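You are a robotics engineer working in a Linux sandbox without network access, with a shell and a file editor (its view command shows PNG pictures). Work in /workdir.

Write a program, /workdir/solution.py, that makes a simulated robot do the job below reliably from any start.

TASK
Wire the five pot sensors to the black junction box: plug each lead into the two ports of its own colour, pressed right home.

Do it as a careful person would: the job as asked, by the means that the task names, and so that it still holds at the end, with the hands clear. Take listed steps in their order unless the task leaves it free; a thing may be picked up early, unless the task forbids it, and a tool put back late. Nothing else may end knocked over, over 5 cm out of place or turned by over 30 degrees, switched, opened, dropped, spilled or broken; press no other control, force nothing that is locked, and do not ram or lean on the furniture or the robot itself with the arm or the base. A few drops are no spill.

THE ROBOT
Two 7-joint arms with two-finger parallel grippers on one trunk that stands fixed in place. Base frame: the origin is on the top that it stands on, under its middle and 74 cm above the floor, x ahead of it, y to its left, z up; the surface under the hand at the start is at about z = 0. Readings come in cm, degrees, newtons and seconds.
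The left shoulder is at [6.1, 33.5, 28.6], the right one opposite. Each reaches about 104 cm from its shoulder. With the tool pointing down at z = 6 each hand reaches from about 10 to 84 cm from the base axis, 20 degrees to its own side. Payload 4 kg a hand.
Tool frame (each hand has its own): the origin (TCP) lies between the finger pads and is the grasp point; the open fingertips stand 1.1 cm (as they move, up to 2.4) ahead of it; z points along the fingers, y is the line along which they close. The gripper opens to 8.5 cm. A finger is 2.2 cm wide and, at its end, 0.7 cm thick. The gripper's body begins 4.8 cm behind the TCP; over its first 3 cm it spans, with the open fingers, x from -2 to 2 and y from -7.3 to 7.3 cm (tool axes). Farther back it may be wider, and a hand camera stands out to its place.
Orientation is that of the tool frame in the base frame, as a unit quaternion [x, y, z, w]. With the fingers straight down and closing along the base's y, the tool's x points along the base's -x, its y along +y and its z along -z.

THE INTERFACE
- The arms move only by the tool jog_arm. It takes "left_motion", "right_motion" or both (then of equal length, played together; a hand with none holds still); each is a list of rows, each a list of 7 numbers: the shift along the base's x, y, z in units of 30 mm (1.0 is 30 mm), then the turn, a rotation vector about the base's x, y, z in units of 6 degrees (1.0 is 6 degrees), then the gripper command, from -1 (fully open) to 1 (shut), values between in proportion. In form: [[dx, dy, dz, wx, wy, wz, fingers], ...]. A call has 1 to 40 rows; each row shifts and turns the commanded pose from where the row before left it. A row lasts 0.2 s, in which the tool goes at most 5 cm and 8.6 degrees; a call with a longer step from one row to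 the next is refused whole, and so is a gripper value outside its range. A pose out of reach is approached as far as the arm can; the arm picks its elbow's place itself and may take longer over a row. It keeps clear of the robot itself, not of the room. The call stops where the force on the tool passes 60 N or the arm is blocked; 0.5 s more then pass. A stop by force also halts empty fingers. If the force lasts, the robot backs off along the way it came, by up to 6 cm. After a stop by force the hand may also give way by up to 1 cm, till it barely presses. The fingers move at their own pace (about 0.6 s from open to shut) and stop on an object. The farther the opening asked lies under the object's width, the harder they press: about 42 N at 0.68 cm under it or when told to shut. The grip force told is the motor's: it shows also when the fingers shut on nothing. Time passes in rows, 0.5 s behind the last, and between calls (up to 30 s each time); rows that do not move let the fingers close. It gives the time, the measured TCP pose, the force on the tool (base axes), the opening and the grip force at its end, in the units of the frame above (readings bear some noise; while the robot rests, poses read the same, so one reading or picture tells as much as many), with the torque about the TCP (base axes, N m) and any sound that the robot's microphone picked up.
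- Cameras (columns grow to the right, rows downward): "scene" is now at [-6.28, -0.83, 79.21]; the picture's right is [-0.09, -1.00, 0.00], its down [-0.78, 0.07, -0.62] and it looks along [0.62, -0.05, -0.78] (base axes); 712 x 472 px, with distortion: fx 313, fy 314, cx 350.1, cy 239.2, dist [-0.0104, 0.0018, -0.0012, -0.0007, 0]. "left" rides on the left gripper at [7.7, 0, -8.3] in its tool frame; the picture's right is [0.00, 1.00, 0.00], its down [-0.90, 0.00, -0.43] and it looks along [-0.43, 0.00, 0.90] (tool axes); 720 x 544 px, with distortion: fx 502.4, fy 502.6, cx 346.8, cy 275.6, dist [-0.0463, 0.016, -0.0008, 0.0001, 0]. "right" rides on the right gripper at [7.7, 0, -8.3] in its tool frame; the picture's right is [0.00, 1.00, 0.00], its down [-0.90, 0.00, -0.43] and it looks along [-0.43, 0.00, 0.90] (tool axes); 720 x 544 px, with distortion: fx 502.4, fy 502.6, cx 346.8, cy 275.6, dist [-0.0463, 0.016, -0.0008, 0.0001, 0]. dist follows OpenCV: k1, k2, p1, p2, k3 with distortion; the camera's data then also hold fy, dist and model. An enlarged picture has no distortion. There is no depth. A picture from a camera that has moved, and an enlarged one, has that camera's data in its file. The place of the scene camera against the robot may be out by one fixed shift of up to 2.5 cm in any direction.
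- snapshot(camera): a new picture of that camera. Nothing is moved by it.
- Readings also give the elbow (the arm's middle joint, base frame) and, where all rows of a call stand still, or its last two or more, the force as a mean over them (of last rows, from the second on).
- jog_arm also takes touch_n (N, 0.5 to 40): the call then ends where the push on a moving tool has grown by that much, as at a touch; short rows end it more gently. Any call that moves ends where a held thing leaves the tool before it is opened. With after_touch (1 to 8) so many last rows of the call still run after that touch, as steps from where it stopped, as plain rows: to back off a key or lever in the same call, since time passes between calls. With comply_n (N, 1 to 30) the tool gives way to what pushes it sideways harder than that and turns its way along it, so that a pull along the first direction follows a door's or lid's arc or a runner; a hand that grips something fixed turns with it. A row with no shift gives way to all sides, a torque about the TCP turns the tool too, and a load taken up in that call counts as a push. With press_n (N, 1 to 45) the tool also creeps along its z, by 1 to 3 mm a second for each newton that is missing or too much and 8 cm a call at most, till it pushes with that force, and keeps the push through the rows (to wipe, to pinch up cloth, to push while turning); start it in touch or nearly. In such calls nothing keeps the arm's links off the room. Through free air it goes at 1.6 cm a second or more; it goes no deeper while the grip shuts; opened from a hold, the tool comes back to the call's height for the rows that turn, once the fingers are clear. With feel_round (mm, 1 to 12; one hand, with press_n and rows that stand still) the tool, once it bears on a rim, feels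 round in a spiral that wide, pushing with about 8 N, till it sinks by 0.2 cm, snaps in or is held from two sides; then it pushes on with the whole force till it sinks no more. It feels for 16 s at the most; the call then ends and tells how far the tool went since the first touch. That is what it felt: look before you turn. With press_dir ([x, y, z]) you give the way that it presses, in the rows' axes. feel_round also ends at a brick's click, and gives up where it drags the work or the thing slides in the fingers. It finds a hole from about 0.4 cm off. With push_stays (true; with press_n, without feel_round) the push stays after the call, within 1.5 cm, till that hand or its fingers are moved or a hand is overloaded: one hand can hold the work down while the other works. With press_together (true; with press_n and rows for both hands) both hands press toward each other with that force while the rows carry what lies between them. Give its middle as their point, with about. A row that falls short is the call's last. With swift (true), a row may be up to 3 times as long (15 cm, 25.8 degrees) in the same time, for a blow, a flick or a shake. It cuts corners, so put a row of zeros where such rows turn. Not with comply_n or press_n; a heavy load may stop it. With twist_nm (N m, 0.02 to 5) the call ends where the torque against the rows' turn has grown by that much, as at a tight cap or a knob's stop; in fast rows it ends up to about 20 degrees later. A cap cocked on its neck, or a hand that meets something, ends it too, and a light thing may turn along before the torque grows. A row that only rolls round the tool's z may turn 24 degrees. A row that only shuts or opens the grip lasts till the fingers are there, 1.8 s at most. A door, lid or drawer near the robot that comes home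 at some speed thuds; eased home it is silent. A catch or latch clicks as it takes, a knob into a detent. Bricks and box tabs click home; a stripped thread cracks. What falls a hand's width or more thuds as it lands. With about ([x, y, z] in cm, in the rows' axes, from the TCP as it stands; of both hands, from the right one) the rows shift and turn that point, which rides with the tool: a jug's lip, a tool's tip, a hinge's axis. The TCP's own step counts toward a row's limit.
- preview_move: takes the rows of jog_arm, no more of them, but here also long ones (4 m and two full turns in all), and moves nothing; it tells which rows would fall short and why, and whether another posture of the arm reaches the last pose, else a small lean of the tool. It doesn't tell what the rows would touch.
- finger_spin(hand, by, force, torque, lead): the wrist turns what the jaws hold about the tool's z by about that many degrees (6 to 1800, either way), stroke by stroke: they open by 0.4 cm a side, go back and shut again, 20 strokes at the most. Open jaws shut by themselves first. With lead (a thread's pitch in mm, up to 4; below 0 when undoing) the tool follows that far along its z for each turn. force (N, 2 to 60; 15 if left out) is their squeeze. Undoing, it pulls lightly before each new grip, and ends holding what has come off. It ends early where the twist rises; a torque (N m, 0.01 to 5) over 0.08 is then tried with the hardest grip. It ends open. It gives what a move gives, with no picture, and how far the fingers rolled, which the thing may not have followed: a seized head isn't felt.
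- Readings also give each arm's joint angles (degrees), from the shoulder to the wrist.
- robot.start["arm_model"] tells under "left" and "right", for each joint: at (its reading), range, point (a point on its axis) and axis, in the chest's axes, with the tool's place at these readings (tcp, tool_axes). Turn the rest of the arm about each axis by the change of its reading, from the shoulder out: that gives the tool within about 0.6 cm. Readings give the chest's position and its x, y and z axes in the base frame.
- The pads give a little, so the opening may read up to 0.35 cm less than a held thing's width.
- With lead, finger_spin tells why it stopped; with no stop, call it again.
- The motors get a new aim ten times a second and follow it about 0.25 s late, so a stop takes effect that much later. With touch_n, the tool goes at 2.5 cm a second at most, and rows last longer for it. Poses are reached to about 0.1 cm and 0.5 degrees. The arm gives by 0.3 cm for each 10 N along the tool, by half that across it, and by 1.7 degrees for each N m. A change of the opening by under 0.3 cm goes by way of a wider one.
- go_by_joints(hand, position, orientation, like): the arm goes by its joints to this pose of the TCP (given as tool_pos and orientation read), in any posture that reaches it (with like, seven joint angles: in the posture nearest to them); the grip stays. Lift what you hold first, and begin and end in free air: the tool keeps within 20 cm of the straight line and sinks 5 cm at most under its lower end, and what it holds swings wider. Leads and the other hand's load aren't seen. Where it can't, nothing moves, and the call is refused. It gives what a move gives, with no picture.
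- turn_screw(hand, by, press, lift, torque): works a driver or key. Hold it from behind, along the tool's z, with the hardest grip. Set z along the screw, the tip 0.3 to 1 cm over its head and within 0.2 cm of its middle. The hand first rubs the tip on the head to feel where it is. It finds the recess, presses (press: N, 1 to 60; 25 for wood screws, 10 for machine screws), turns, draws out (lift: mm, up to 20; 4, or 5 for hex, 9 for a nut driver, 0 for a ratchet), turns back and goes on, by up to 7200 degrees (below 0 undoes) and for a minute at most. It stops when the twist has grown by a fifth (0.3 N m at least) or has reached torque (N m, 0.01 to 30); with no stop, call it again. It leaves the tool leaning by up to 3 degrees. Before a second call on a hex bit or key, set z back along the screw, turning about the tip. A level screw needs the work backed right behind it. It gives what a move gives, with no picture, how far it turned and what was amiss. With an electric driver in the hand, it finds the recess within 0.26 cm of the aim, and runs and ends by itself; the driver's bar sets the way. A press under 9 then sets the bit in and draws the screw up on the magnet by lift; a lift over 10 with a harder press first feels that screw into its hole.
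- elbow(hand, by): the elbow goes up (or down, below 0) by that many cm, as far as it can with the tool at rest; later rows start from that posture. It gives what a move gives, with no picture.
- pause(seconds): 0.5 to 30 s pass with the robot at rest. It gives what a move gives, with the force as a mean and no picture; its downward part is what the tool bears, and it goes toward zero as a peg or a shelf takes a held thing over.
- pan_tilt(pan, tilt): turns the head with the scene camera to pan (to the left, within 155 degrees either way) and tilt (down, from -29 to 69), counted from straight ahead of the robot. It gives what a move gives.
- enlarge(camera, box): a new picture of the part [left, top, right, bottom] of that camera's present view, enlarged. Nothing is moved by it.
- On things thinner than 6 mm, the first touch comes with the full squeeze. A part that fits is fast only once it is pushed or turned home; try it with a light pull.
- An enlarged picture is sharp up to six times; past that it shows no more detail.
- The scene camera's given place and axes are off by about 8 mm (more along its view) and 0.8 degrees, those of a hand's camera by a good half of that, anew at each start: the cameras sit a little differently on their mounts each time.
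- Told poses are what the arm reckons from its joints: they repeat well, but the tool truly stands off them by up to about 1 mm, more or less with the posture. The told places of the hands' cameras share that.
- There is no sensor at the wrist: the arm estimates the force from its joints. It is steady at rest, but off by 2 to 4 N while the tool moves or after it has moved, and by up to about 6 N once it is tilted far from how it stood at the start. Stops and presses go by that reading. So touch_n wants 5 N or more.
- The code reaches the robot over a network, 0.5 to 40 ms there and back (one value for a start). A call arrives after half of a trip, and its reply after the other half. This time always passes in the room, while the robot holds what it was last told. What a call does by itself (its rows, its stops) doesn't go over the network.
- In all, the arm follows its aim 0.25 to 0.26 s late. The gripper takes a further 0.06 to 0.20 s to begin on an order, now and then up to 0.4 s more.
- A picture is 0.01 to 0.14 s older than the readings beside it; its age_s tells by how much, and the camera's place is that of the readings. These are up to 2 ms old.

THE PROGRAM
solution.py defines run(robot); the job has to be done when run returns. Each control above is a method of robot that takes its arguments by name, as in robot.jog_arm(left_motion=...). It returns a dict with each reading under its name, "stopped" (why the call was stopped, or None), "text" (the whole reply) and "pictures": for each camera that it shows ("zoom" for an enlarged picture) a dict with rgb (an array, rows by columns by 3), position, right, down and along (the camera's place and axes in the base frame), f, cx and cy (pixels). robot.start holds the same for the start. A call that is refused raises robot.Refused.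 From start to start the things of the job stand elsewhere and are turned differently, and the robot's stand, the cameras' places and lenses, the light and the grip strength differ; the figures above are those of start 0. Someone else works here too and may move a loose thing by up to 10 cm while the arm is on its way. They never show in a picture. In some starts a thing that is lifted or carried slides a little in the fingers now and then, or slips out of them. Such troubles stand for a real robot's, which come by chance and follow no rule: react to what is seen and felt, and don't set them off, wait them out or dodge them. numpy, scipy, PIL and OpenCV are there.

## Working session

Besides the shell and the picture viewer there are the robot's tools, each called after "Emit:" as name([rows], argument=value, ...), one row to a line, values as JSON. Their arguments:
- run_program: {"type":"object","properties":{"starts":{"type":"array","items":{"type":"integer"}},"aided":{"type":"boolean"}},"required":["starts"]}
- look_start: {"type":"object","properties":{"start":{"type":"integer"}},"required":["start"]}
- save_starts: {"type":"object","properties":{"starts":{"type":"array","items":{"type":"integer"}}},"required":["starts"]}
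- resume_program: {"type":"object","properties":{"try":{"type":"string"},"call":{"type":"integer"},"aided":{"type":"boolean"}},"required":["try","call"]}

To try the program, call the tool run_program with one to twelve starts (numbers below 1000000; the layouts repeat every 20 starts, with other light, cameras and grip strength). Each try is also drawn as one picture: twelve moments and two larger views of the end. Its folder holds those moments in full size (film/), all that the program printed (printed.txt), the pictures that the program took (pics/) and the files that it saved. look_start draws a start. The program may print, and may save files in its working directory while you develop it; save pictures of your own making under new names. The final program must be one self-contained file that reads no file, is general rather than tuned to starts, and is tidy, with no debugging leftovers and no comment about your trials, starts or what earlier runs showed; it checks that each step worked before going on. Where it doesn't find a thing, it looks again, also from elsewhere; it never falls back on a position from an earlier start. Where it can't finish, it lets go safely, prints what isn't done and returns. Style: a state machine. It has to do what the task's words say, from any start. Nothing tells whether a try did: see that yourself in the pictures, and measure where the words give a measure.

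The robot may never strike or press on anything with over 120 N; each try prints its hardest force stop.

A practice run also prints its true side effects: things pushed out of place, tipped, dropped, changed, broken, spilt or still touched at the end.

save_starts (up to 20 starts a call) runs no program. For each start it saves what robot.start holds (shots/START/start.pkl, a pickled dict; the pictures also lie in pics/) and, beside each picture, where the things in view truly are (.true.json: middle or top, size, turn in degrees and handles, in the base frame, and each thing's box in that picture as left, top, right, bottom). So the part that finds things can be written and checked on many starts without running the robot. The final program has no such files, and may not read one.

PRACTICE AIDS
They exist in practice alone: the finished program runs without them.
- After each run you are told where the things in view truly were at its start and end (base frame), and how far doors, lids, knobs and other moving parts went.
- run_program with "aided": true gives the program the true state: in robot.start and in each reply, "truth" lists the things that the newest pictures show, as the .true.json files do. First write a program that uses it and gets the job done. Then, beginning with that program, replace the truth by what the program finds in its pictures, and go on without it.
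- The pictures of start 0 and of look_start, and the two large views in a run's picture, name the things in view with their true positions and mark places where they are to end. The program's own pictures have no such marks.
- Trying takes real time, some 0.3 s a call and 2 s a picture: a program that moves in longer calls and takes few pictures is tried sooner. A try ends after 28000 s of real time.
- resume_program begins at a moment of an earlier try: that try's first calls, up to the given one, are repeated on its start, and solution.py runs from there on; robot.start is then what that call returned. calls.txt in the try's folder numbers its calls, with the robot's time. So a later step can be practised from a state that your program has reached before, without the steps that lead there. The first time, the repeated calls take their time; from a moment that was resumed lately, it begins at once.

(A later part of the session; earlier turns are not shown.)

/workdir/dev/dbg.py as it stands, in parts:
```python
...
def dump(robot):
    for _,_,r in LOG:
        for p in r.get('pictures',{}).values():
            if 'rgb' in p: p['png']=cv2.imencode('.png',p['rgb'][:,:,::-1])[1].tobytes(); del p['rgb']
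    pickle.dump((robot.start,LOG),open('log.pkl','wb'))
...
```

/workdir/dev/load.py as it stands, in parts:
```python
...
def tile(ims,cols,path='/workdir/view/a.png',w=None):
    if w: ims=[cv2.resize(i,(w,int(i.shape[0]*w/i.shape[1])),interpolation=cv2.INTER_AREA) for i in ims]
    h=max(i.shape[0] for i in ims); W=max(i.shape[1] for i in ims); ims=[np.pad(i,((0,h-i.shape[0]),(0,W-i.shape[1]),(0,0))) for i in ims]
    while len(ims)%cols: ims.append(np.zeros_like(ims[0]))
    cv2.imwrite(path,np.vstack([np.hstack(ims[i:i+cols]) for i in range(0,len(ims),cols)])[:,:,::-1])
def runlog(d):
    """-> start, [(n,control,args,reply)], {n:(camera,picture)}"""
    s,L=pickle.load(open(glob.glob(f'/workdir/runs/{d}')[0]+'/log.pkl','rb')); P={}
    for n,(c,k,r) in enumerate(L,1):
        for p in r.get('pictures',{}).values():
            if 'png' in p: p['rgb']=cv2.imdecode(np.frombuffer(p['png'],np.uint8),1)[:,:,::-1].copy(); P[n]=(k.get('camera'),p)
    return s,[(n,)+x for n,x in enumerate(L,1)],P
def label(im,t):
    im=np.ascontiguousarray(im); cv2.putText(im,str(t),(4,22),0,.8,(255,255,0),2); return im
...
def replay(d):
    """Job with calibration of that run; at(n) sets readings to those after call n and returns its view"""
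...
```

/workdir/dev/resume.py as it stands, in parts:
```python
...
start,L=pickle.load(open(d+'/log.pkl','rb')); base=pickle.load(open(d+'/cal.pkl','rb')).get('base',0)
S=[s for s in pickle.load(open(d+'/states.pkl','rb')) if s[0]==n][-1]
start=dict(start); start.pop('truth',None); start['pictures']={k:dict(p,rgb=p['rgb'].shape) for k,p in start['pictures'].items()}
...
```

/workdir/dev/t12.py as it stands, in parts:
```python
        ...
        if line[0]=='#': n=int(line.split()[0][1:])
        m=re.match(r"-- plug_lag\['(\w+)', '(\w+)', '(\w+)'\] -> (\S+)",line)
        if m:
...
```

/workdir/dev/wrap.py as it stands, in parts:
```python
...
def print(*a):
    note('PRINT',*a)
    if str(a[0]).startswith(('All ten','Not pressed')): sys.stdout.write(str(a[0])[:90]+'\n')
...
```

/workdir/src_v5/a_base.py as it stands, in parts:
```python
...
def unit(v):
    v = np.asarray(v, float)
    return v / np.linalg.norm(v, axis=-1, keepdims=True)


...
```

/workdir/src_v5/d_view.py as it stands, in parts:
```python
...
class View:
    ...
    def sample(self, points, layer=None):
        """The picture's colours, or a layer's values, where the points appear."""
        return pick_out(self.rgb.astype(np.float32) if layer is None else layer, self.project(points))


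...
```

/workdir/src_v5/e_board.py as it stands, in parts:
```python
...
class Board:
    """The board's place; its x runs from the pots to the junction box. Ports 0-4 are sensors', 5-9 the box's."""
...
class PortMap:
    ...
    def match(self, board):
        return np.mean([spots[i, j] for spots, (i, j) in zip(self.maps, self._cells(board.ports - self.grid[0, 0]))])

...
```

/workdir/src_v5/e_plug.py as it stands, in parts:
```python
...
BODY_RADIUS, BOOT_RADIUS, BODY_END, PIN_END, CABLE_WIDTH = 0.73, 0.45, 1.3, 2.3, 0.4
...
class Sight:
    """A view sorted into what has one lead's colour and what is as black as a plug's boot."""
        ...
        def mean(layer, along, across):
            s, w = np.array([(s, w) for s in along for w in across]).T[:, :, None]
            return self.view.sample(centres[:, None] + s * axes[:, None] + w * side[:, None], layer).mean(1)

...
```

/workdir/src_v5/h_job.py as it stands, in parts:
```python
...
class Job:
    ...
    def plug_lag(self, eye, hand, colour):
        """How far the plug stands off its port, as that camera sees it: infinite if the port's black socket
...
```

```bash
cd /workdir && ls -d runs/026* 2>/dev/null | head -20; ls; ls $(ls -d */026_start203* | head -1) | head -20; cat dev/load.py; cat dev/dbg.py dev/wrap.py
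```

```text
runs/026_start201
runs/026_start203
runs/026_start204
runs/026_start205
runs/026_start206
runs/026_start207
runs/026_start209
runs/026_start210
runs/026_start212
runs/026_start213
runs/026_start214
runs/026_start215
build.sh
dev
pics
runs
shots
solution.py
src
src_v1
src_v2
src_v3
src_v4
src_v5
start0
view
cal.pkl
calls.txt
dbg.txt
film
film.png
log.pkl
pics
printed.txt
solution.py
states.pkl
import glob,pickle,json,sys,time
for _f in sorted(glob.glob('/workdir/src/*.py')): exec(compile(open(_f).read(),_f,'exec'))
np.set_printoptions(precision=2, suppress=True, linewidth=170)
def shot(i):
    return pickle.load(open(f'/workdir/shots/{i}/start.pkl','rb')), json.load(open(f'/workdir/shots/{i}/pics/000_scene.true.json'))['things']
def named(T,n): return [t for t in T if t['name']==n]
def tile(ims,cols,path='/workdir/view/a.png',w=None):
    if w: ims=[cv2.resize(i,(w,int(i.shape[0]*w/i.shape[1])),interpolation=cv2.INTER_AREA) for i in ims]
    h=max(i.shape[0] for i in ims); W=max(i.shape[1] for i in ims); ims=[np.pad(i,((0,h-i.shape[0]),(0,W-i.shape[1]),(0,0))) for i in ims]
    while len(ims)%cols: ims.append(np.zeros_like(ims[0]))
    cv2.imwrite(path,np.vstack([np.hstack(ims[i:i+cols]) for i in range(0,len(ims),cols)])[:,:,::-1])
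def runlog(d):
    """-> start, [(n,control,args,reply)], {n:(camera,picture)}"""
    s,L=pickle.load(open(glob.glob(f'/workdir/runs/{d}')[0]+'/log.pkl','rb')); P={}
    for n,(c,k,r) in enumerate(L,1):
        for p in r.get('pictures',{}).values():
            if 'png' in p: p['rgb']=cv2.imdecode(np.frombuffer(p['png'],np.uint8),1)[:,:,::-1].copy(); P[n]=(k.get('camera'),p)
    return s,[(n,)+x for n,x in enumerate(L,1)],P
def label(im,t):
    im=np.ascontiguousarray(im); cv2.putText(im,str(t),(4,22),0,.8,(255,255,0),2); return im
import os
def replay(d):
    """Job with calibration of that run; at(n) sets readings to those after call n and returns its view"""
    s,L,P=runlog(d)
    class R: start=s; Refused=KeyError
    J=Job(R); f=glob.glob(f'/workdir/runs/{d}')[0]+'/cal.pkl'
    if not os.path.exists(f):
        V=[View(P[n][1],P[n][0],np.zeros(6)) for n in sorted(P) if P[n][0]!='scene' and L[n-1][1]=='snapshot']
        V=[v for v in V if v.camera=='left'][:3]+[v for v in V if v.camera=='right'][:3]
        b,t=J.eyes.calibrate(V); names=J.eyes.name_ports(t)
        pickle.dump(dict(mounts=J.eyes.mounts,white=J.eyes.white,board=(*b.origin[:2],b.yaw),wall=-70,names=names,stands={}),open(f,'wb'))
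    c=pickle.load(open(f,'rb')); J.eyes.mounts=c['mounts']; J.eyes.white=c['white']; J.rig.board=Board(*c['board']); J.rig.walls=c.get('walls') or dict(right=c['wall'],left=c['wall']+125.5); J.names=c['names']; J.stands=c['stands']
    def at(n):
        J.rig.reading=([s]+[r for m,_,_,r in L[:n] if 'left_tool_pos' in r])[-1]
        if n in P: return View(P[n][1],P[n][0],J.eyes.mounts[P[n][0]])
    return J,L,at
def true_plugs(L,n,col): return [t for t in L[n-1][3].get('truth',[]) if t['name']==col+' plug']
def draw(view,plug,im=None,c=(255,0,255)):
    im=np.ascontiguousarray(view.rgb.copy()) if im is None else im
    for p in view.project(np.vstack([outline(plug,view.position)[0],plug.tip])): cv2.circle(im,tuple(int(round(v*8)) for v in p),10,c,-1,cv2.LINE_AA,3)
    return im


import pickle, time
np.set_printoptions(precision=2, suppress=True, linewidth=170)
LOG=[]; BASE=0
def note(*a):
    with open('dbg.txt','a') as f: f.write(' '.join(map(str,a))+'\n')
_call=Rig.call
def _logged(self,control,**k):
    t=time.time(); r=_call(self,control,**k); LOG.append((control,k,r))
    s=f"#{len(LOG)+BASE} {control} {time.time()-t:.1f}s"
    if 'left_tool_pos' in r:
        s+=f" t={r['time']}"
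        for h in HANDS:
            if h+'_motion' in k or k.get('hand')==h:
                s+=f" {h[0].upper()}{r[h+'_tool_pos']} F{r[h+'_wrist_force']} w{r[h+'_width']}/{r[h+'_finger_force']} J{[round(v) for v in r[h+'_joint angles']]}"
        extra=[l for l in r['text'].split('\n') if not l.startswith(('time','left_','right_','chest','head pan','left joints','right joints','stops so'))]
        if extra: s+=' !! '+' | '.join(extra)
    note(s); return r
Rig.call=_logged
def dump(robot):
    for _,_,r in LOG:
        for p in r.get('pictures',{}).values():
            if 'rgb' in p: p['png']=cv2.imencode('.png',p['rgb'][:,:,::-1])[1].tobytes(); del p['rgb']
    pickle.dump((robot.start,LOG),open('log.pkl','wb'))
def truth(name):
    for _,_,r in LOG[::-1]:
        if r.get('truth'): return [t for t in r['truth'] if t['name']==name]


import traceback, functools, base64, zlib
def _short(v):
    if isinstance(v,Plug): return f"Plug({v.centre},{v.axis})"
    if isinstance(v,(list,tuple)): return '['+', '.join(_short(x) for x in v)+']'
    if callable(v): return v.__name__
    if isinstance(v,(float,np.floating)): return f"{v:.2f}"
    return str(v)
def _truths(J,c=None):
    t=truth(f"{c or J.colour} plug") or []
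    return ' '.join(f"{p['centre']}t{p.get('tilt')}" for p in t)
def enc(v):
    if isinstance(v,Plug): return ('@P',v.centre,v.axis)
    if isinstance(v,Board): return ('@B',*v.origin[:2],v.yaw)
    if isinstance(v,Counter): return ('@C',{(k.__name__ if callable(k) else k):n for k,n in v.items()})
    if isinstance(v,dict): return {k:enc(x) for k,x in v.items()}
    if isinstance(v,list): return [enc(x) for x in v]
    if isinstance(v,set): return set(v)
    return v
def dec(v):
    if isinstance(v,tuple) and v and isinstance(v[0],str) and v[0][0]=='@':
        return Plug(*v[1:]) if v[0]=='@P' else Board(*v[1:]) if v[0]=='@B' else Counter(v[1])
    if isinstance(v,dict): return {k:dec(x) for k,x in v.items()}
    if isinstance(v,list): return [dec(x) for x in v]
    return v
STATES=[]
def _snap(J,name):
    STATES.append((len(LOG)+BASE,name,pickle.dumps(enc(dict(job={k:v for k,v in J.__dict__.items() if k not in('rig','eyes','survey')},
      rig={k:v for k,v in J.rig.__dict__.items() if k not in('robot','reading','arm')},
      eyes={k:v for k,v in J.eyes.__dict__.items() if k not in('rig','first','discs')})))))
def _traced(name,state):
    f=getattr(Job,name)
    @functools.wraps(f)
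    def g(self,*a,**k):
        if state:
            if self.rig.reading.get('time',0)>CAP: raise RuntimeError('time cap')
            note(f"== {self.colour} {name} held={ {h:_short(p) for h,p in self.held.items() if p} }"); _snap(self,name)
        try: r=f(self,*a,**k)
        except Exception as x:
            note(f"** {name} raised {type(x).__name__}: {x}"); raise
        if not state:
            c=[x for x in a if isinstance(x,str) and x in TINTS]
            note(f"-- {name}{[x for x in a if isinstance(x,str)]} -> {_short(r)} TRUTH {_truths(self,*c)}")
        return r
    setattr(Job,name,g)
for _n in 'survey search pick_up hand_over lay_down carry_to_port push_in let_go regrip recover finish inspect set_down'.split():
    if hasattr(Job,_n): _traced(_n,True)
for _n in 'standing_plug line_up plug_lag sweep_port track_board rock square_up tease'.split():
    if hasattr(Job,_n): _traced(_n,False)
_th=Job.let_go
def let_go(self):
    h=self.holders()[0]; note(f"-- tip {self.tip_height(h):.2f}"); return _th(self)
Job.let_go=let_go
def _peek(rig):
    sc=View(rig.robot.start['pictures']['scene'],'scene',np.zeros(6))
    px=sc.project(np.array([rig.pose(h)[0]+[0,0,z] for h in HANDS for z in (-4,16)]))
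    mid=(px.max(0)+px.min(0))/2; half=min(max(((px.max(0)-px.min(0))/2+25)/sc.size),0.49)*sc.size
    mid=np.clip(mid,half+1,sc.size-half-1)
    rig.call('enlarge',camera='scene',box=[int(v) for v in (*(mid-half),*(mid+half))])
_sw=Planner.swing
def swing(self,*a,**k):
    _sw(self,*a,**k); line=unit(self.pose('right')[0]-self.pose('left')[0])
    t=(self.force('left')@line-self.force('right')@line)/2
    if t>3: note(f"** TENSION {t:.1f}")
    if PEEK: _peek(self)
Planner.swing=swing
PEEK=False
LIMIT=None
RESUME=None
CAP=1500
import os,re,sys,warnings
warnings.simplefilter('ignore')
def print(*a):
    note('PRINT',*a)
    if str(a[0]).startswith(('All ten','Not pressed')): sys.stdout.write(str(a[0])[:90]+'\n')
START=int((re.findall(r'start(\d+)',os.getcwd()) or [-1])[-1]); note(os.getcwd(),START)
FIRST={}
_next=Job.next_lead
def next_lead(self):
    if LIMIT and len(self.seated)>=2*LIMIT: self.colour=None; return self.finish if self.inspections else self.inspect
    for c in FIRST.get(START,[]):
        if not all((c,h) in self.seated for h in HANDS) and self.troubles.get(c,0)<3: self.colour=c; self.missed=[]; self.teases=0; return self.decide
    return _next(self)
Job.next_lead=next_lead
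class _Proxy:
    def __init__(s,robot,start): s._r=robot; s.start=start
    def __getattr__(s,k): return getattr(s._r,k)
def run(robot):
    global BASE
    if RESUME:
        start,BASE,name,blob=pickle.loads(zlib.decompress(base64.b64decode(RESUME)))
        for p in start['pictures'].values(): p['rgb']=np.zeros(p['rgb'],np.uint8)
        now=robot.start; robot=_Proxy(robot,start); J=Job(robot); d=dec(pickle.loads(blob))
        J.__dict__.update(d['job']); J.rig.__dict__.update(d['rig']); J.eyes.__dict__.update(d['eyes']); J.failures.clear()
        if 'left_tool_pos' in now: J.rig.reading=now
        else: J.rig.reading=start['_reading']
        survey=J.survey
        def first(): J.survey=survey; return getattr(J,name)
        J.survey=first
    else: J=Job(robot)
    try: J.run()
    except Exception: note('** CRASH',traceback.format_exc()[-600:].replace('\n',' | ')); sys.stdout.write('crash\n')
    finally:
        dump(robot); b=J.rig.board; pickle.dump(STATES,open('states.pkl','wb'))
        pickle.dump(dict(mounts=J.eyes.mounts,white=J.eyes.white,board=b and (*b.origin[:2],b.yaw),walls=J.rig.walls,names=J.names,stands=J.stands,base=BASE),open('cal.pkl','wb'))
```

```bash
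cd /workdir && for r in 203 204 206 207; do echo "--- $r"; grep -n -A28 "== None inspect" runs/026_start$r/dbg.txt | grep -E "plug_lag|==|enlarge" | cut -c1-90 | head -48 | paste -sd' ' | sed 's/TRUTH//g; s/-- plug_lag//g; s/enlarge [0-9.]*s//g' | cut -c1-1500; done; sed -n 432,470p src/h_job.py; grep -n "def lag" -A28 src/e_plug.py
```

```text
--- 203
533:== None inspect held={} 538-#422  539-['right', 'left', 'blue'] -> 0.06   540-#423  541-['right', 'right', 'blue'] -> -0.04   542-#424  543-['right', 'left', 'green'] -> 0.04   544-#425  545-['right', 'right', 'green'] -> 0.04   546-#426  547-['right', 'left', 'red'] -> 0.06   548-#427  549-['right', 'right', 'red'] -> 0.08   550-#428  551-['right', 'left', 'white'] -> -0.06   552-#429  553-['right', 'right', 'white'] -> 0.10   554-#430  555-['right', 'left', 'yellow'] -> 0.08   556-#431  557-['right', 'right', 'yellow'] -> -0.04   558-== None finish held={}
--- 204
519:== None inspect held={} 524-#409  525-['right', 'left', 'blue'] -> 0.04   526-#410  527-['right', 'right', 'blue'] -> 0.02   528-#411  529-['right', 'left', 'green'] -> 0.02   530-#412  531-['right', 'right', 'green'] -> 0.02   532-#413  533-['right', 'left', 'red'] -> 0.00   534-#414  535-['right', 'right', 'red'] -> 0.04   536-#415  537-['right', 'left', 'white'] -> 0.22   538-#416  539-['right', 'right', 'white'] -> 0.54   540-#417  541-['right', 'left', 'yellow'] -> 0.04   542-#418  543-['right', 'right', 'yellow'] -> -0.06   589:== None inspect held={} 594-#451  595-['right', 'left', 'blue'] -> 0.08   596-#452  597-['right', 'right', 'blue'] -> 0.04   598-#453  599-['right', 'left', 'green'] -> 0.02   600-#454  601-['right', 'right', 'green'] -> 0.04   602-#455  603-['right', 'left', 'red'] -> 0.02   604-#456  605-['right', 'right', 'red'] -> 0.04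   606-#457  607-['right', 'left', 'white'] -> 0.22   608-#458  609-['right', 'right', 'white'] -> 0.30   610-#459  611-['right', 'left', 'yellow'] -> 0.04   612-#460  613-['right', 'right', 'yellow'] -> -0.06   614-== None finish held={}
--- 206
518:== None inspect held={} 523-#407  524-['right', 'left', 'blue'] -> 0.76   525-#408  526-['right', 'right', 'blue'] -> 0.06   527-#409  528-['right', 'left', 'green'] -> None   529-#410  530-['right', 'right', 'green'] -> -0.08   531-#411  532-['right', 'left', 'red'] -> None   533-#412  534-['right', 'right', 'red'] -> 0.06   535-#413  536-['right', 'left', 'white'] -> 0.62   537-#414  538-['right', 'right', 'white'] -> None   539-#415  540-['right', 'left', 'yellow'] -> 0.02   541-#416  542-['right', 'right', 'yellow'] -> 0.02   568:== None inspect held={} 573-#436  574-['right', 'left', 'blue'] -> 0.76   575-#437  576-['right', 'right', 'blue'] -> 0.06   577-#438  578-['right', 'left', 'green'] -> None   579-#439  580-['right', 'right', 'green'] -> -0.06   581-#440  582-['right', 'left', 'red'] -> None   583-#441  584-['right', 'right', 'red'] -> 0.06   585-#442  586-['right', 'left', 'white'] -> 0.62   587-#443  588-['right', 'right', 'white'] -> 0.10   589-#444  590-['right', 'left', 'yellow'] -> 0.00   591-#445  592-['right', 'right', 'yellow'] -> 0.04   615:== None inspect held={} 620-#463  621-['right', 'left', 'blue'] -> 0.76   622-#464  623-['right', 'right', 'blue'] -> 0.04   624-#465 
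--- 207
526:== None inspect held={} 531-#415  532-['right', 'left', 'blue'] -> 0.02   533-#416  534-['right', 'right', 'blue'] -> 0.00   535-#417  536-['right', 'left', 'green'] -> None   537-#418  538-['right', 'right', 'green'] -> 0.04   539-#419  540-['right', 'left', 'red'] -> -0.06   541-#420  542-['right', 'right', 'red'] -> 0.04   543-#421  544-['right', 'left', 'white'] -> 0.72   545-#422  546-['right', 'right', 'white'] -> 0.54   547-#423  548-['right', 'left', 'yellow'] -> 0.04   549-#424  550-['right', 'right', 'yellow'] -> 0.02   600:== None inspect held={} 605-#460  606-['right', 'left', 'blue'] -> None   607-#461  608-['right', 'right', 'blue'] -> 0.02   609-#462  610-['right', 'left', 'green'] -> None   611-#463  612-['right', 'right', 'green'] -> 0.04   613-#464  614-['right', 'left', 'red'] -> -0.02   615-#465  616-['right', 'right', 'red'] -> 0.04   617-#466  618-['right', 'left', 'white'] -> 0.72   619-#467  620-['right', 'right', 'white'] -> 0.16   621-#468  622-['right', 'left', 'yellow'] -> None   623-#469  624-['right', 'right', 'yellow'] -> 0.02   647:== None inspect held={} 652-#487  653-['right', 'left', 'blue'] -> None   654-#488  655-['right', 'right', 'blue'] -> 0.02   656-#489 
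    def hand_over(self):
        rig = self.rig
        giver = self.holders()[0]
        taker = OTHER[giver]
        spot, azimuth = self.stands[taker]
        toward = HANG_AZIMUTH[giver] if is_slanted(self.held[giver]) else azimuth + 180
        hang = hanging_pose(self.held[giver], spot, toward)
        rig.set_fingers(taker, TAKE_OPENING)
        rig.travel(taker, watch_pose(spot, azimuth))
        if rig.pose(giver)[0][2] < 30:
            rig.glide({giver: [raised(hang, -3), raised(hang, 1.5)]}, speed=12)
            if giver == "right":
                rig.tuck_elbow(giver)
        else:
            rig.travel(giver, raised(hang, 4), floor=34)
        plug = self.stand_up(giver, hang)
        grasps = (standing_grasp(plug, azimuth + swing) for swing in (0, 12, -12, 24, -24))
        grasp = next((grasp for grasp in grasps if rig.posture(taker, grasp)[1] is not None), None)
        if grasp is None:
            raise Trouble("the free plug stands out of reach")
        rig.glide({taker: [backed(grasp, 5)]})
        rig.glide({taker: [grasp]}, speed=6)
        self.take(taker, plug)
        clear, apart = spot - 7 * heading(azimuth) + 16 * UP, unit(heading(max(azimuth, -85)) + 0.6 * UP)
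        if is_slanted(self.held[giver]):
            away = rig.facing(giver, clear + SPAN * apart, toward)
        else:
            away = clear + (SPAN + 2) * apart, hang[1]
        rig.swing(taker, {taker: (clear, slant(azimuth - 10, 15)), giver: away})
        rig.tuck_elbow("right")
        return self.decide

    def check_grip(self, hand):
        if not self.holds_plug(hand):
            raise Trouble(f"the {hand} hand does not hold the plug alone")

    def take(self, hand, plug):
        """Shut the fingers on a plug; they centre it and square it up between them."""
        self.rig.set_fingers(hand, 0)
123:    def lag(self, plug):
124-        """How far behind that place along its axis a plug shows, by the foot of its black boot; None if it does not."""
125-        side = unit(np.cross(plug.axis, plug.centre - self.view.position))
126-        lags = np.arange(-1.6, 2.0, 0.02)
127-        foot = plug.centre - np.outer(BODY_END + lags, plug.axis) + BOOT_RADIUS * np.cross(plug.axis, side)
128-        strip = foot[:, None] + np.outer((-0.12, 0, 0.12), side)
129-        bright = np.log(self.view.sample(strip, self.rgb).max(-1) + 8).mean(1)
130-        coloured = self.view.sample(strip, self.coloured).mean(1)
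131-        places = np.arange(45, len(lags) - 25)
132-        step = np.array([bright[i - 8:i].mean() - (bright[i + 1:i + 9].mean() + bright[i + 1:i + 25].mean()) / 2
133-                         for i in places])
134-        body = np.array([coloured[i - 45:i - 2].mean() for i in places])
135-        best = np.argmax(step * body)
136-        return float(lags[places[best]]) if step[best] > 0.4 and body[best] > 0.5 else None
137-
138-    def crowding(self, plug, along, across):
139-        """How much of the table is covered on both sides of a lying plug, within these two ranges."""
140-        side = np.cross(plug.axis, UP)
141-        patch = [plug.centre + s * plug.axis + sign * w * side
142-                 for s in np.linspace(*along, 13) for w in np.linspace(*across, 9) for sign in (-1, 1)]
143-        return float(2 * self.view.sample(np.array(patch), np.clip(1 - self.wood - self.black, 0, 1)).mean())
144-
145-    def clutter(self, plug):
146-        """How much else lies where the fingers come down beside a lying plug, or across the plug itself."""
147-        back = plug.centre + np.outer(np.linspace(-1.1, 1.1, 13), plug.axis) + 0.5 * UP
148-        return self.crowding(plug, (-1.2, 1.2), (1.1, 2.3)) + 1 - float(self.view.sample(back, self.coloured).mean())
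149-
150-    def free_length(self, plug):
151-        """How far a lying plug's cable runs before anything lies across it."""
```

```bash
cd /workdir && cat > dev/insp.py <<'E'
import sys; sys.path.insert(0,'/workdir/dev')
from load import *
ims=[]
for r,ns in ((203,(428,429)),(204,(415,416,458)),(206,(407,413)),(207,(421,422))):
    s,L,P=runlog(f'026_start{r}')
    for n in ns: ims.append(label(cv2.resize(P[n][1]['rgb'],(500,380)),f'{r}#{n}'))
tile(ims,3)
E
python dev/insp.py
```

```text
(no output)
```

View /workdir/view/a.png

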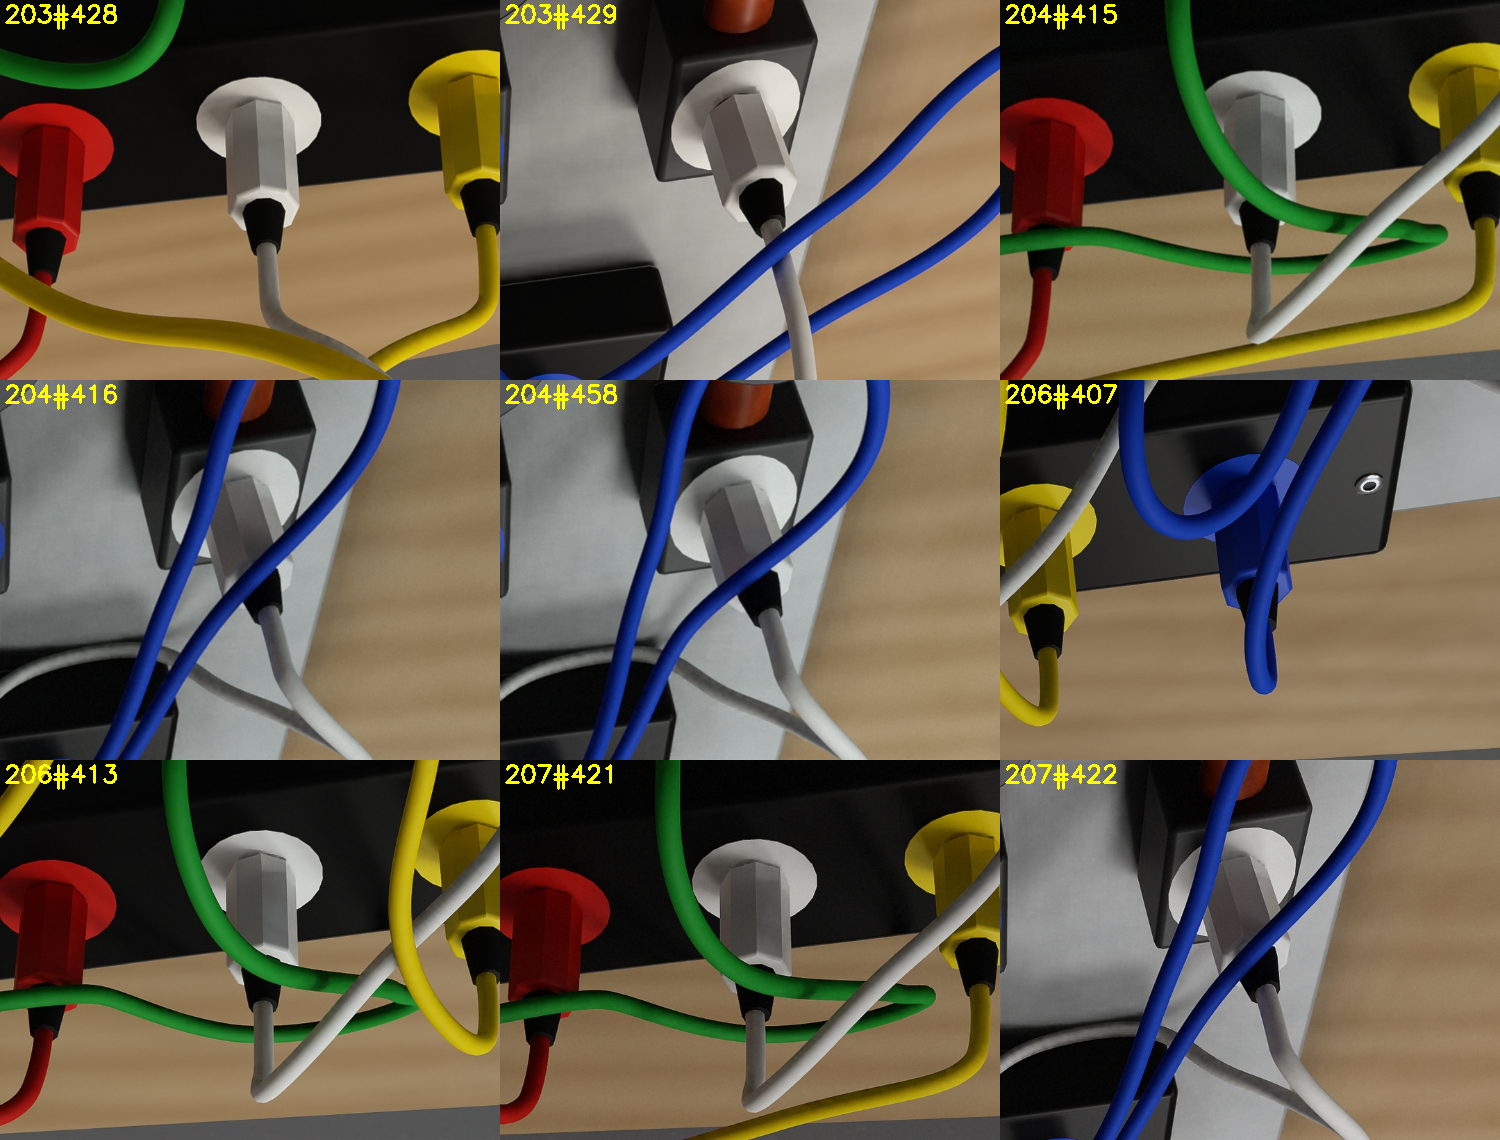

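```bash
cd /workdir && sed -n 1,122p src/e_plug.py; cat src/g_eyes.py
```

```text
# --------------------------------------------------------------------------- plugs in pictures

TINTS = {"red": (0.90, -0.40, -0.50), "yellow": (0.82, 0.70, -1.52), "green": (-0.47, 0.74, -0.27),
         "blue": (-0.76, -0.10, 0.86), "white": (0.0, 0.0, 0.0)}
WOOD_TINT = np.float32([0.24, 0.04, -0.28])
BODY_RADIUS, BOOT_RADIUS, BODY_END, PIN_END, CABLE_WIDTH = 0.73, 0.45, 1.3, 2.3, 0.4


class Plug(NamedTuple):
    """The middle of a plug's body, and the direction in which its pin points."""
    centre: np.ndarray
    axis: np.ndarray

    @property
    def tip(self):
        return self.centre + PIN_END * self.axis

    def carried(self, pose):
        return Plug(pose[0] + pose[1] @ self.centre, pose[1] @ self.axis)

    def seen_from(self, pose):
        return Plug(pose[1].T @ (self.centre - pose[0]), pose[1].T @ self.axis)


def ramp(values, low, high):
    return np.clip((values - low) / (high - low), 0, 1).astype(np.float32)


class Sight:
    """A view sorted into what has one lead's colour and what is as black as a plug's boot."""

    def __init__(self, view, colour, white):
        self.view, self.colour, self.white = view, colour, white
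        self.rgb = cv2.GaussianBlur(view.rgb.astype(np.float32), (0, 0), 0.7)
        hue, bright = tint(self.rgb) - white, self.rgb.max(2)
        level = np.percentile(bright[::8, ::8], 70)
        self.black = 1 - ramp(bright / level, 0.3, 0.55)
        self.wood = 1 - ramp(np.linalg.norm(hue - WOOD_TINT, axis=2), 0.14, 0.22)
        if colour == "white":
            self.coloured = (1 - ramp(np.linalg.norm(hue, axis=2), 0.10, 0.26)) * ramp(bright / level, 0.4, 0.8)
        else:
            strength = np.linalg.norm(TINTS[colour])
            along = hue @ unit(TINTS[colour])
            across = np.sqrt(np.maximum((hue ** 2).sum(2) - along ** 2, 0))
            if colour == "green":  # light off the table turns it olive
                across = np.maximum(across - 0.4, 0)
            self.coloured = ramp((along - 1.5 * across) / strength ** 2, 0.16, 0.36)

    def add_dull(self):
        """A plug that stands is lit by the table, which dulls its colour, but it stays unlike the wood round it."""
        small = cv2.resize(self.view.rgb, None, fx=0.25, fy=0.25, interpolation=cv2.INTER_AREA)
        ground = cv2.resize(cv2.medianBlur(small, 61), tuple(self.view.size)).astype(np.float32)
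        rgb = cv2.GaussianBlur(self.rgb, (0, 0), 1.2)
        hue, wood = tint(rgb) - self.white, tint(ground) - self.white
        if self.colour == "white":
            shade = np.minimum(np.abs(np.log((rgb.max(2) + 1) / (ground.max(2) + 1))), 0.3)
            dull = ramp((wood - hue) @ unit(WOOD_TINT) + 0.12 * shade, 0.04, 0.08) * (1 - self.black)
        else:
            aim = unit(TINTS[self.colour])
            dull = ramp(hue @ aim - np.maximum(wood @ aim, 0), 0.15, 0.28) * (hue @ aim > 0.7 * np.linalg.norm(hue, axis=2))
            self.black *= 1 - dull
        self.coloured = np.maximum(self.coloured, dull)

    def likeness(self, centres, axes):
        """How much the picture looks like a plug at each of these places: about 1 where it is one."""
        side = unit(np.cross(axes, centres - self.view.position))

        def mean(layer, along, across):
            s, w = np.array([(s, w) for s in along for w in across]).T[:, :, None]
            return self.view.sample(centres[:, None] + s * axes[:, None] + w * side[:, None], layer).mean(1)

        return (0.7 * mean(self.coloured, (-1.05, -0.5, 0, 0.5, 1.05), (-0.5, 0, 0.5))
                - 0.3 * mean(self.coloured, (-1, 0, 1), (-1.05, 1.05))
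                - 0.2 * mean(self.coloured, (1.85, -1.9), (-0.55, 0.55))
                + 0.3 * mean(self.black, (-1.75, -2.0), (-0.1, 0.1))
                + 0.1 * mean(self.coloured, (-2.7, -3.0), (0,)))

    def blobs(self, z):
        """Points at height z behind those patches of the colour that are thick enough and lie amid wood."""
        depth = cv2.distanceTransform((self.coloured > 0.5).astype(np.uint8), cv2.DIST_L2, 5)
        rows, columns = np.nonzero((depth > 2) & (depth >= ndimage.maximum_filter(depth, 9)))
        order = np.argsort(-depth[rows, columns])[:400]
        points = []
        for row, column in zip(rows[order], columns[order]):
            point = self.view.on_level(np.array([column, row]), z)
            if (point is not None and 0.33 < depth[row, column] / self.view.scale(point) < 1.6
                    and all(np.linalg.norm(point - other) > 1.0 for other in points)
                    and self.view.sample(point + 2.6 * ring(24), self.wood).mean() > 0.4):
                points.append(point)
        return points

    def best_near(self, point, axes, offsets):
        centres = np.repeat(point + offsets, len(axes), axis=0)
        axes = np.tile(axes, (len(offsets), 1))
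        likeness = self.likeness(centres, axes)
        return float(likeness.max()), Plug(centres[likeness.argmax()], axes[likeness.argmax()])

    def plugs(self, z, axes, wanted, least=0.8):
        """Plugs with their middles at height z and their pins along one of the axes, the likeliest first."""
        offsets = level_grid((-0.75, -0.75), (0.8, 0.8), 0.25, 0).reshape(-1, 3)
        found = [self.best_near(point, axes, offsets) for point in self.blobs(z) if wanted(point)]
        plugs = []
        for likeness, plug in sorted(found, key=lambda option: -option[0]):
            if (likeness > least and self.view.shows(plug.centre + np.outer([-2.6, 2.6], plug.axis)).all()
                    and all(np.linalg.norm(plug.centre - other.centre) > 1.3 for other in plugs)):
                plugs.append(plug)
        return plugs

    def lying(self, wanted):
        fits = [fit_plug(self, plug, lying_flat) for plug in self.plugs(0.7, ring(36), wanted)]
        return [plug for plug, share in fits if share > 0.45][:2]

    def standing(self, spot):
        """The likeliest plug that stands on its pin near the spot, or None."""
        self.add_dull()
        axes = unit(level_grid((-0.45, -0.45), (0.5, 0.5), 0.15, -1).reshape(-1, 3))
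        for plug in self.plugs(PIN_END, axes, lambda point: np.linalg.norm(point - spot) < 12, 0.65)[:1]:
            return fit_plug(self, plug, lambda p: [p.tip[2] / 0.05, *p.axis[:2] / 0.3])[0]
        return None



# --------------------------------------------------------------------------- looking

class Eyes:
    """The cameras, with what is known of how they sit on their mounts."""

    def __init__(self, rig):
        self.rig = rig
        self.mounts = {camera: np.zeros(6) for camera in (*HANDS, "scene")}
        self.first = {camera: View(picture, camera, np.zeros(6))
                      for camera, picture in rig.robot.start["pictures"].items()}
        self.discs, self.white, self.in_tool = [], {}, {}
        for hand in HANDS:
            p, R = rig.pose(hand)
            self.in_tool[hand] = R.T @ (self.first[hand].position - p), R.T @ self.first[hand].axes

    def snapshot(self, camera):
        return View(self.rig.call("snapshot", camera=camera)["pictures"][camera], camera, self.mounts[camera])

    def expected(self, hand, pose):
        """The hand's camera as it stands at that pose of the tool."""
        offset, axes = self.in_tool[hand]
        right, down, along = (pose[1] @ axes).T
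        return View(dict(self.first[hand].picture, position=pose[0] + pose[1] @ offset,
                         right=right, down=down, along=along), hand, self.mounts[hand])

    def close_up(self, hand, point, radius):
        """An enlarged picture of what lies within `radius` of a point."""
        view = self.expected(hand, self.rig.pose(hand))
        half = min(radius * view.scale(point) / view.size[1], 0.49) * view.size
        middle = np.clip(view.project(point), half + 1, view.size - half - 1)
        box = [int(v) for v in (*(middle - half), *(middle + half))]
        return View(self.rig.call("enlarge", camera=hand, box=box)["pictures"]["zoom"], hand, self.mounts[hand])

    def aimed(self, hand, axes, point, distance):
        """The pose with these axes in which the point shows, clear of the fingers, at that distance."""
        offset, camera = self.in_tool[hand]
        return point - axes @ (offset + distance * camera @ unit([0, -0.12, 1])), axes

    def sight(self, view, colour):
        return Sight(view.mounted(self.mounts[view.camera]), colour, self.white[view.camera])

    def note_discs(self, view, board):
        """Keep where the ports' discs show in a view, and their tints."""
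        for i, port in enumerate(board.ports):
            centre = disc_centre(view, port, 0.7)
            if centre is not None:
                hue = np.median(tint(view.sample(centre + ring(24))), axis=0)
                self.discs.append((view, i, view.project(centre), hue))

    def calibrate(self, hand, board):
        """Fit the cameras' mounts and the board's place to the discs noted so far; returns the board."""
        if sum(view.camera == hand for view, *_ in self.discs) < 14:
            raise Trouble(f"too few ports show in the {hand} hand's pictures")

        def misfit(x):
            ports, mounts = Board(*x[:3]).ports, dict(zip(HANDS, (x[3:9], x[9:])))
            views = {view: view.mounted(mounts[view.camera]) for view in {view for view, *_ in self.discs}}
            gaps = [views[view].project(ports[i]) - pixel for view, i, pixel, _ in self.discs]
            return np.r_[np.ravel(gaps), x[3:] * np.tile([1, 1, 1, 60, 60, 60], 2)]

        start = np.r_[board.origin[:2], board.yaw, self.mounts["left"], self.mounts["right"]]
        fit = least_squares(misfit, start, loss="soft_l1", x_scale="jac")
        if np.median(np.abs(fit.fun)) > 2.5:
            raise Trouble("the pictures of the board disagree")
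        self.mounts.update(left=fit.x[3:9], right=fit.x[9:])
        gaps = np.linalg.norm(fit.fun[:-12].reshape(-1, 2), axis=1)
        self.discs = [disc for disc, gap in zip(self.discs, gaps) if gap < 12]
        return Board(*fit.x[:3])

    def name_ports(self):
        """Each port's colour; the white discs also give each camera's white."""
        boldest = [max((hue for _, i, _, hue in self.discs if i == port), key=np.linalg.norm, default=None)
                   for port in range(len(PORTS))]
        if any(hue is None for hue in boldest):
            raise Trouble("a port was not seen")
        names = []
        for row in (np.array(boldest[:5]), np.array(boldest[5:])):
            hues = row - min(row, key=np.linalg.norm)
            misfit = np.linalg.norm(hues[:, None] - 0.8 * np.array(list(TINTS.values())), axis=-1)
            order = linear_sum_assignment(misfit)[1]
            if np.sum(order != misfit.argmin(1)) > 1:
                raise Trouble("the ports' colours are not clear")
            names += [list(TINTS)[k] for k in order]
        for hand in HANDS:
            whites = [hue for view, i, _, hue in self.discs if view.camera == hand and names[i] == "white"]
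            if not whites:
                raise Trouble(f"the {hand} camera saw no white port")
            self.white[hand] = np.median(whites, axis=0).astype(np.float32)
        return names
```

```bash
cd /workdir && cat > dev/lagstat.py <<'E'
import sys,re; sys.path.insert(0,'/workdir/dev')
from load import *
def lag2(self,plug):
    side = unit(np.cross(plug.axis, plug.centre - self.view.position))
    lags = np.arange(-1.6, 3.0, 0.02)
    foot = plug.centre - np.outer(BODY_END + lags, plug.axis) + BOOT_RADIUS * np.cross(plug.axis, side)
    strip = foot[:, None] + np.outer((-0.12, 0, 0.12), side)
    bright = np.log(self.view.sample(strip, self.rgb).max(-1) + 8).mean(1)
    coloured = self.view.sample(strip, self.coloured).mean(1)
    places = np.arange(45, 180 - 25)
    step = np.array([bright[i - 8:i].mean() - (bright[i + 1:i + 9].mean() + bright[i + 1:i + 25].mean()) / 2 for i in places])
    body = np.array([coloured[i - 45:i - 2].mean() for i in places])
    best = np.argmax(step * body)
    if not (step[best] > 0.4 and body[best] > 0.5): return None
    i=places[best]; dark=bright[i+3:i+15].mean(); 
    k=np.argmax(np.r_[bright[i+5:]>dark+0.5*step[best],True])+5
    return float(lags[i]),k*0.02
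Sight.lag=lag2
rows=[]
for d in sorted(glob.glob('/workdir/runs/026_start*')):
    J,L,at=replay(os.path.basename(d)); lines=open(d+'/dbg.txt').read().split('\n'); state=None
    S=pickle.load(open(d+'/states.pkl','rb'))
    for j,l in enumerate(lines):
        if l.startswith('=='): state=l.split()[2]
        m=re.match(r"-- plug_lag\['(\w+)', '(\w+)', '(\w+)'\] -> (\S+)",l)
        if m:
            n=int(lines[j-1].split()[0][1:]); v=at(n)
            blob=[b for k,_,b in S if k<n][-1]; J.rig.board=Board(*pickle.loads(blob)['rig']['board'][1:])
            J.eyes.close_up=lambda *a: v
            r=J.plug_lag(*m.groups()[:3]); rows.append((d[-3:],n,state,*m.groups(),r))
pickle.dump(rows,open('/tmp/lags.pkl','wb'))
for st in ('let_go','regrip','inspect'):
    R=[r for r in rows if r[2]==st]; ok=[r for r in R if isinstance(r[-1],tuple)]
    good=np.array([r[-1] for r in ok if r[-1][0]<0.2])
    print(st,len(R),len(ok),'lag',np.percentile(good[:,0],[0,10,50,90,100]),'len',np.percentile(good[:,1],[0,5,10,25,50,90,100]))
    for r in ok:
        if r[-1][0]>=0.2: print('  ',r[:6],np.round(r[-1],2))
E
python dev/lagstat.py
```

```text
let_go 122 122 lag [-0.06  0.    0.04  0.11  0.18] len [1.06 1.1  1.1  1.12 1.12 1.14 1.18]
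   ('204', 439, 'let_go', 'right', 'right', 'white') [0.34 0.74]
   ('213', 184, 'let_go', 'right', 'right', 'red') [0.22 1.1 ]
   ('214', 340, 'let_go', 'right', 'right', 'yellow') [0.2 1.1]
   ('215', 179, 'let_go', 'right', 'right', 'red') [0.32 1.22]
regrip 10 10 lag [0.04 0.04 0.05 0.06 0.06] len [1.12 1.12 1.12 1.12 1.12 1.13 1.14]
   ('204', 428, 'regrip', 'right', 'right', 'white') [0.46 0.68]
   ('204', 446, 'regrip', 'right', 'right', 'white') [0.28 0.84]
   ('207', 444, 'regrip', 'right', 'right', 'white') [0.44 0.72]
   ('215', 187, 'regrip', 'right', 'right', 'red') [0.26 1.12]
inspect 202 175 lag [-0.14 -0.04  0.04  0.08  0.16] len [0.2  0.28 0.66 1.18 1.22 1.32 2.78]
   ('204', 415, 'inspect', 'right', 'left', 'white') [0.22 1.  ]
   ('204', 416, 'inspect', 'right', 'right', 'white') [0.54 0.7 ]
   ('204', 457, 'inspect', 'right', 'left', 'white') [0.22 1.  ]
   ('204', 458, 'inspect', 'right', 'right', 'white') [0.3  0.92]
   ('206', 407, 'inspect', 'right', 'left', 'blue') [0.76 0.64]
   ('206', 413, 'inspect', 'right', 'left', 'white') [0.62 0.62]
   ('206', 423, 'inspect', 'left', 'left', 'white') [0.46 0.78]
   ('206', 436, 'inspect', 'right', 'left', 'blue') [0.76 0.68]
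   ('206', 442, 'inspect', 'right', 'left', 'white') [0.62 0.62]
   ('206', 452, 'inspect', 'left', 'left', 'white') [0.48 0.78]
   ('206', 463, 'inspect', 'right', 'left', 'blue') [0.76 0.66]
   ('206', 469, 'inspect', 'right', 'left', 'white') [0.6  0.62]
   ('206', 479, 'inspect', 'left', 'left', 'white') [0.48 0.78]
   ('207', 421, 'inspect', 'right', 'left', 'white') [0.72 0.5 ]
   ('207', 422, 'inspect', 'right', 'right', 'white') [0.54 0.72]
   ('207', 429, 'inspect', 'left', 'left', 'white') [0.34 0.9 ]
   ('207', 466, 'inspect', 'right', 'left', 'white') [0.72 0.5 ]
   ('207', 475, 'inspect', 'left', 'left', 'white') [0.34 0.88]
   ('207', 493, 'inspect', 'right', 'left', 'white') [0.72 0.5 ]
   ('207', 502, 'inspect', 'left', 'left', 'white') [0.34 0.88]
   ('214', 425, 'inspect', 'right', 'left', 'white') [0.58 0.62]
   ('214', 428, 'inspect', 'right', 'right', 'yellow') [0.24 1.28]
   ('215', 440, 'inspect', 'right', 'right', 'red') [0.22 1.24]
```

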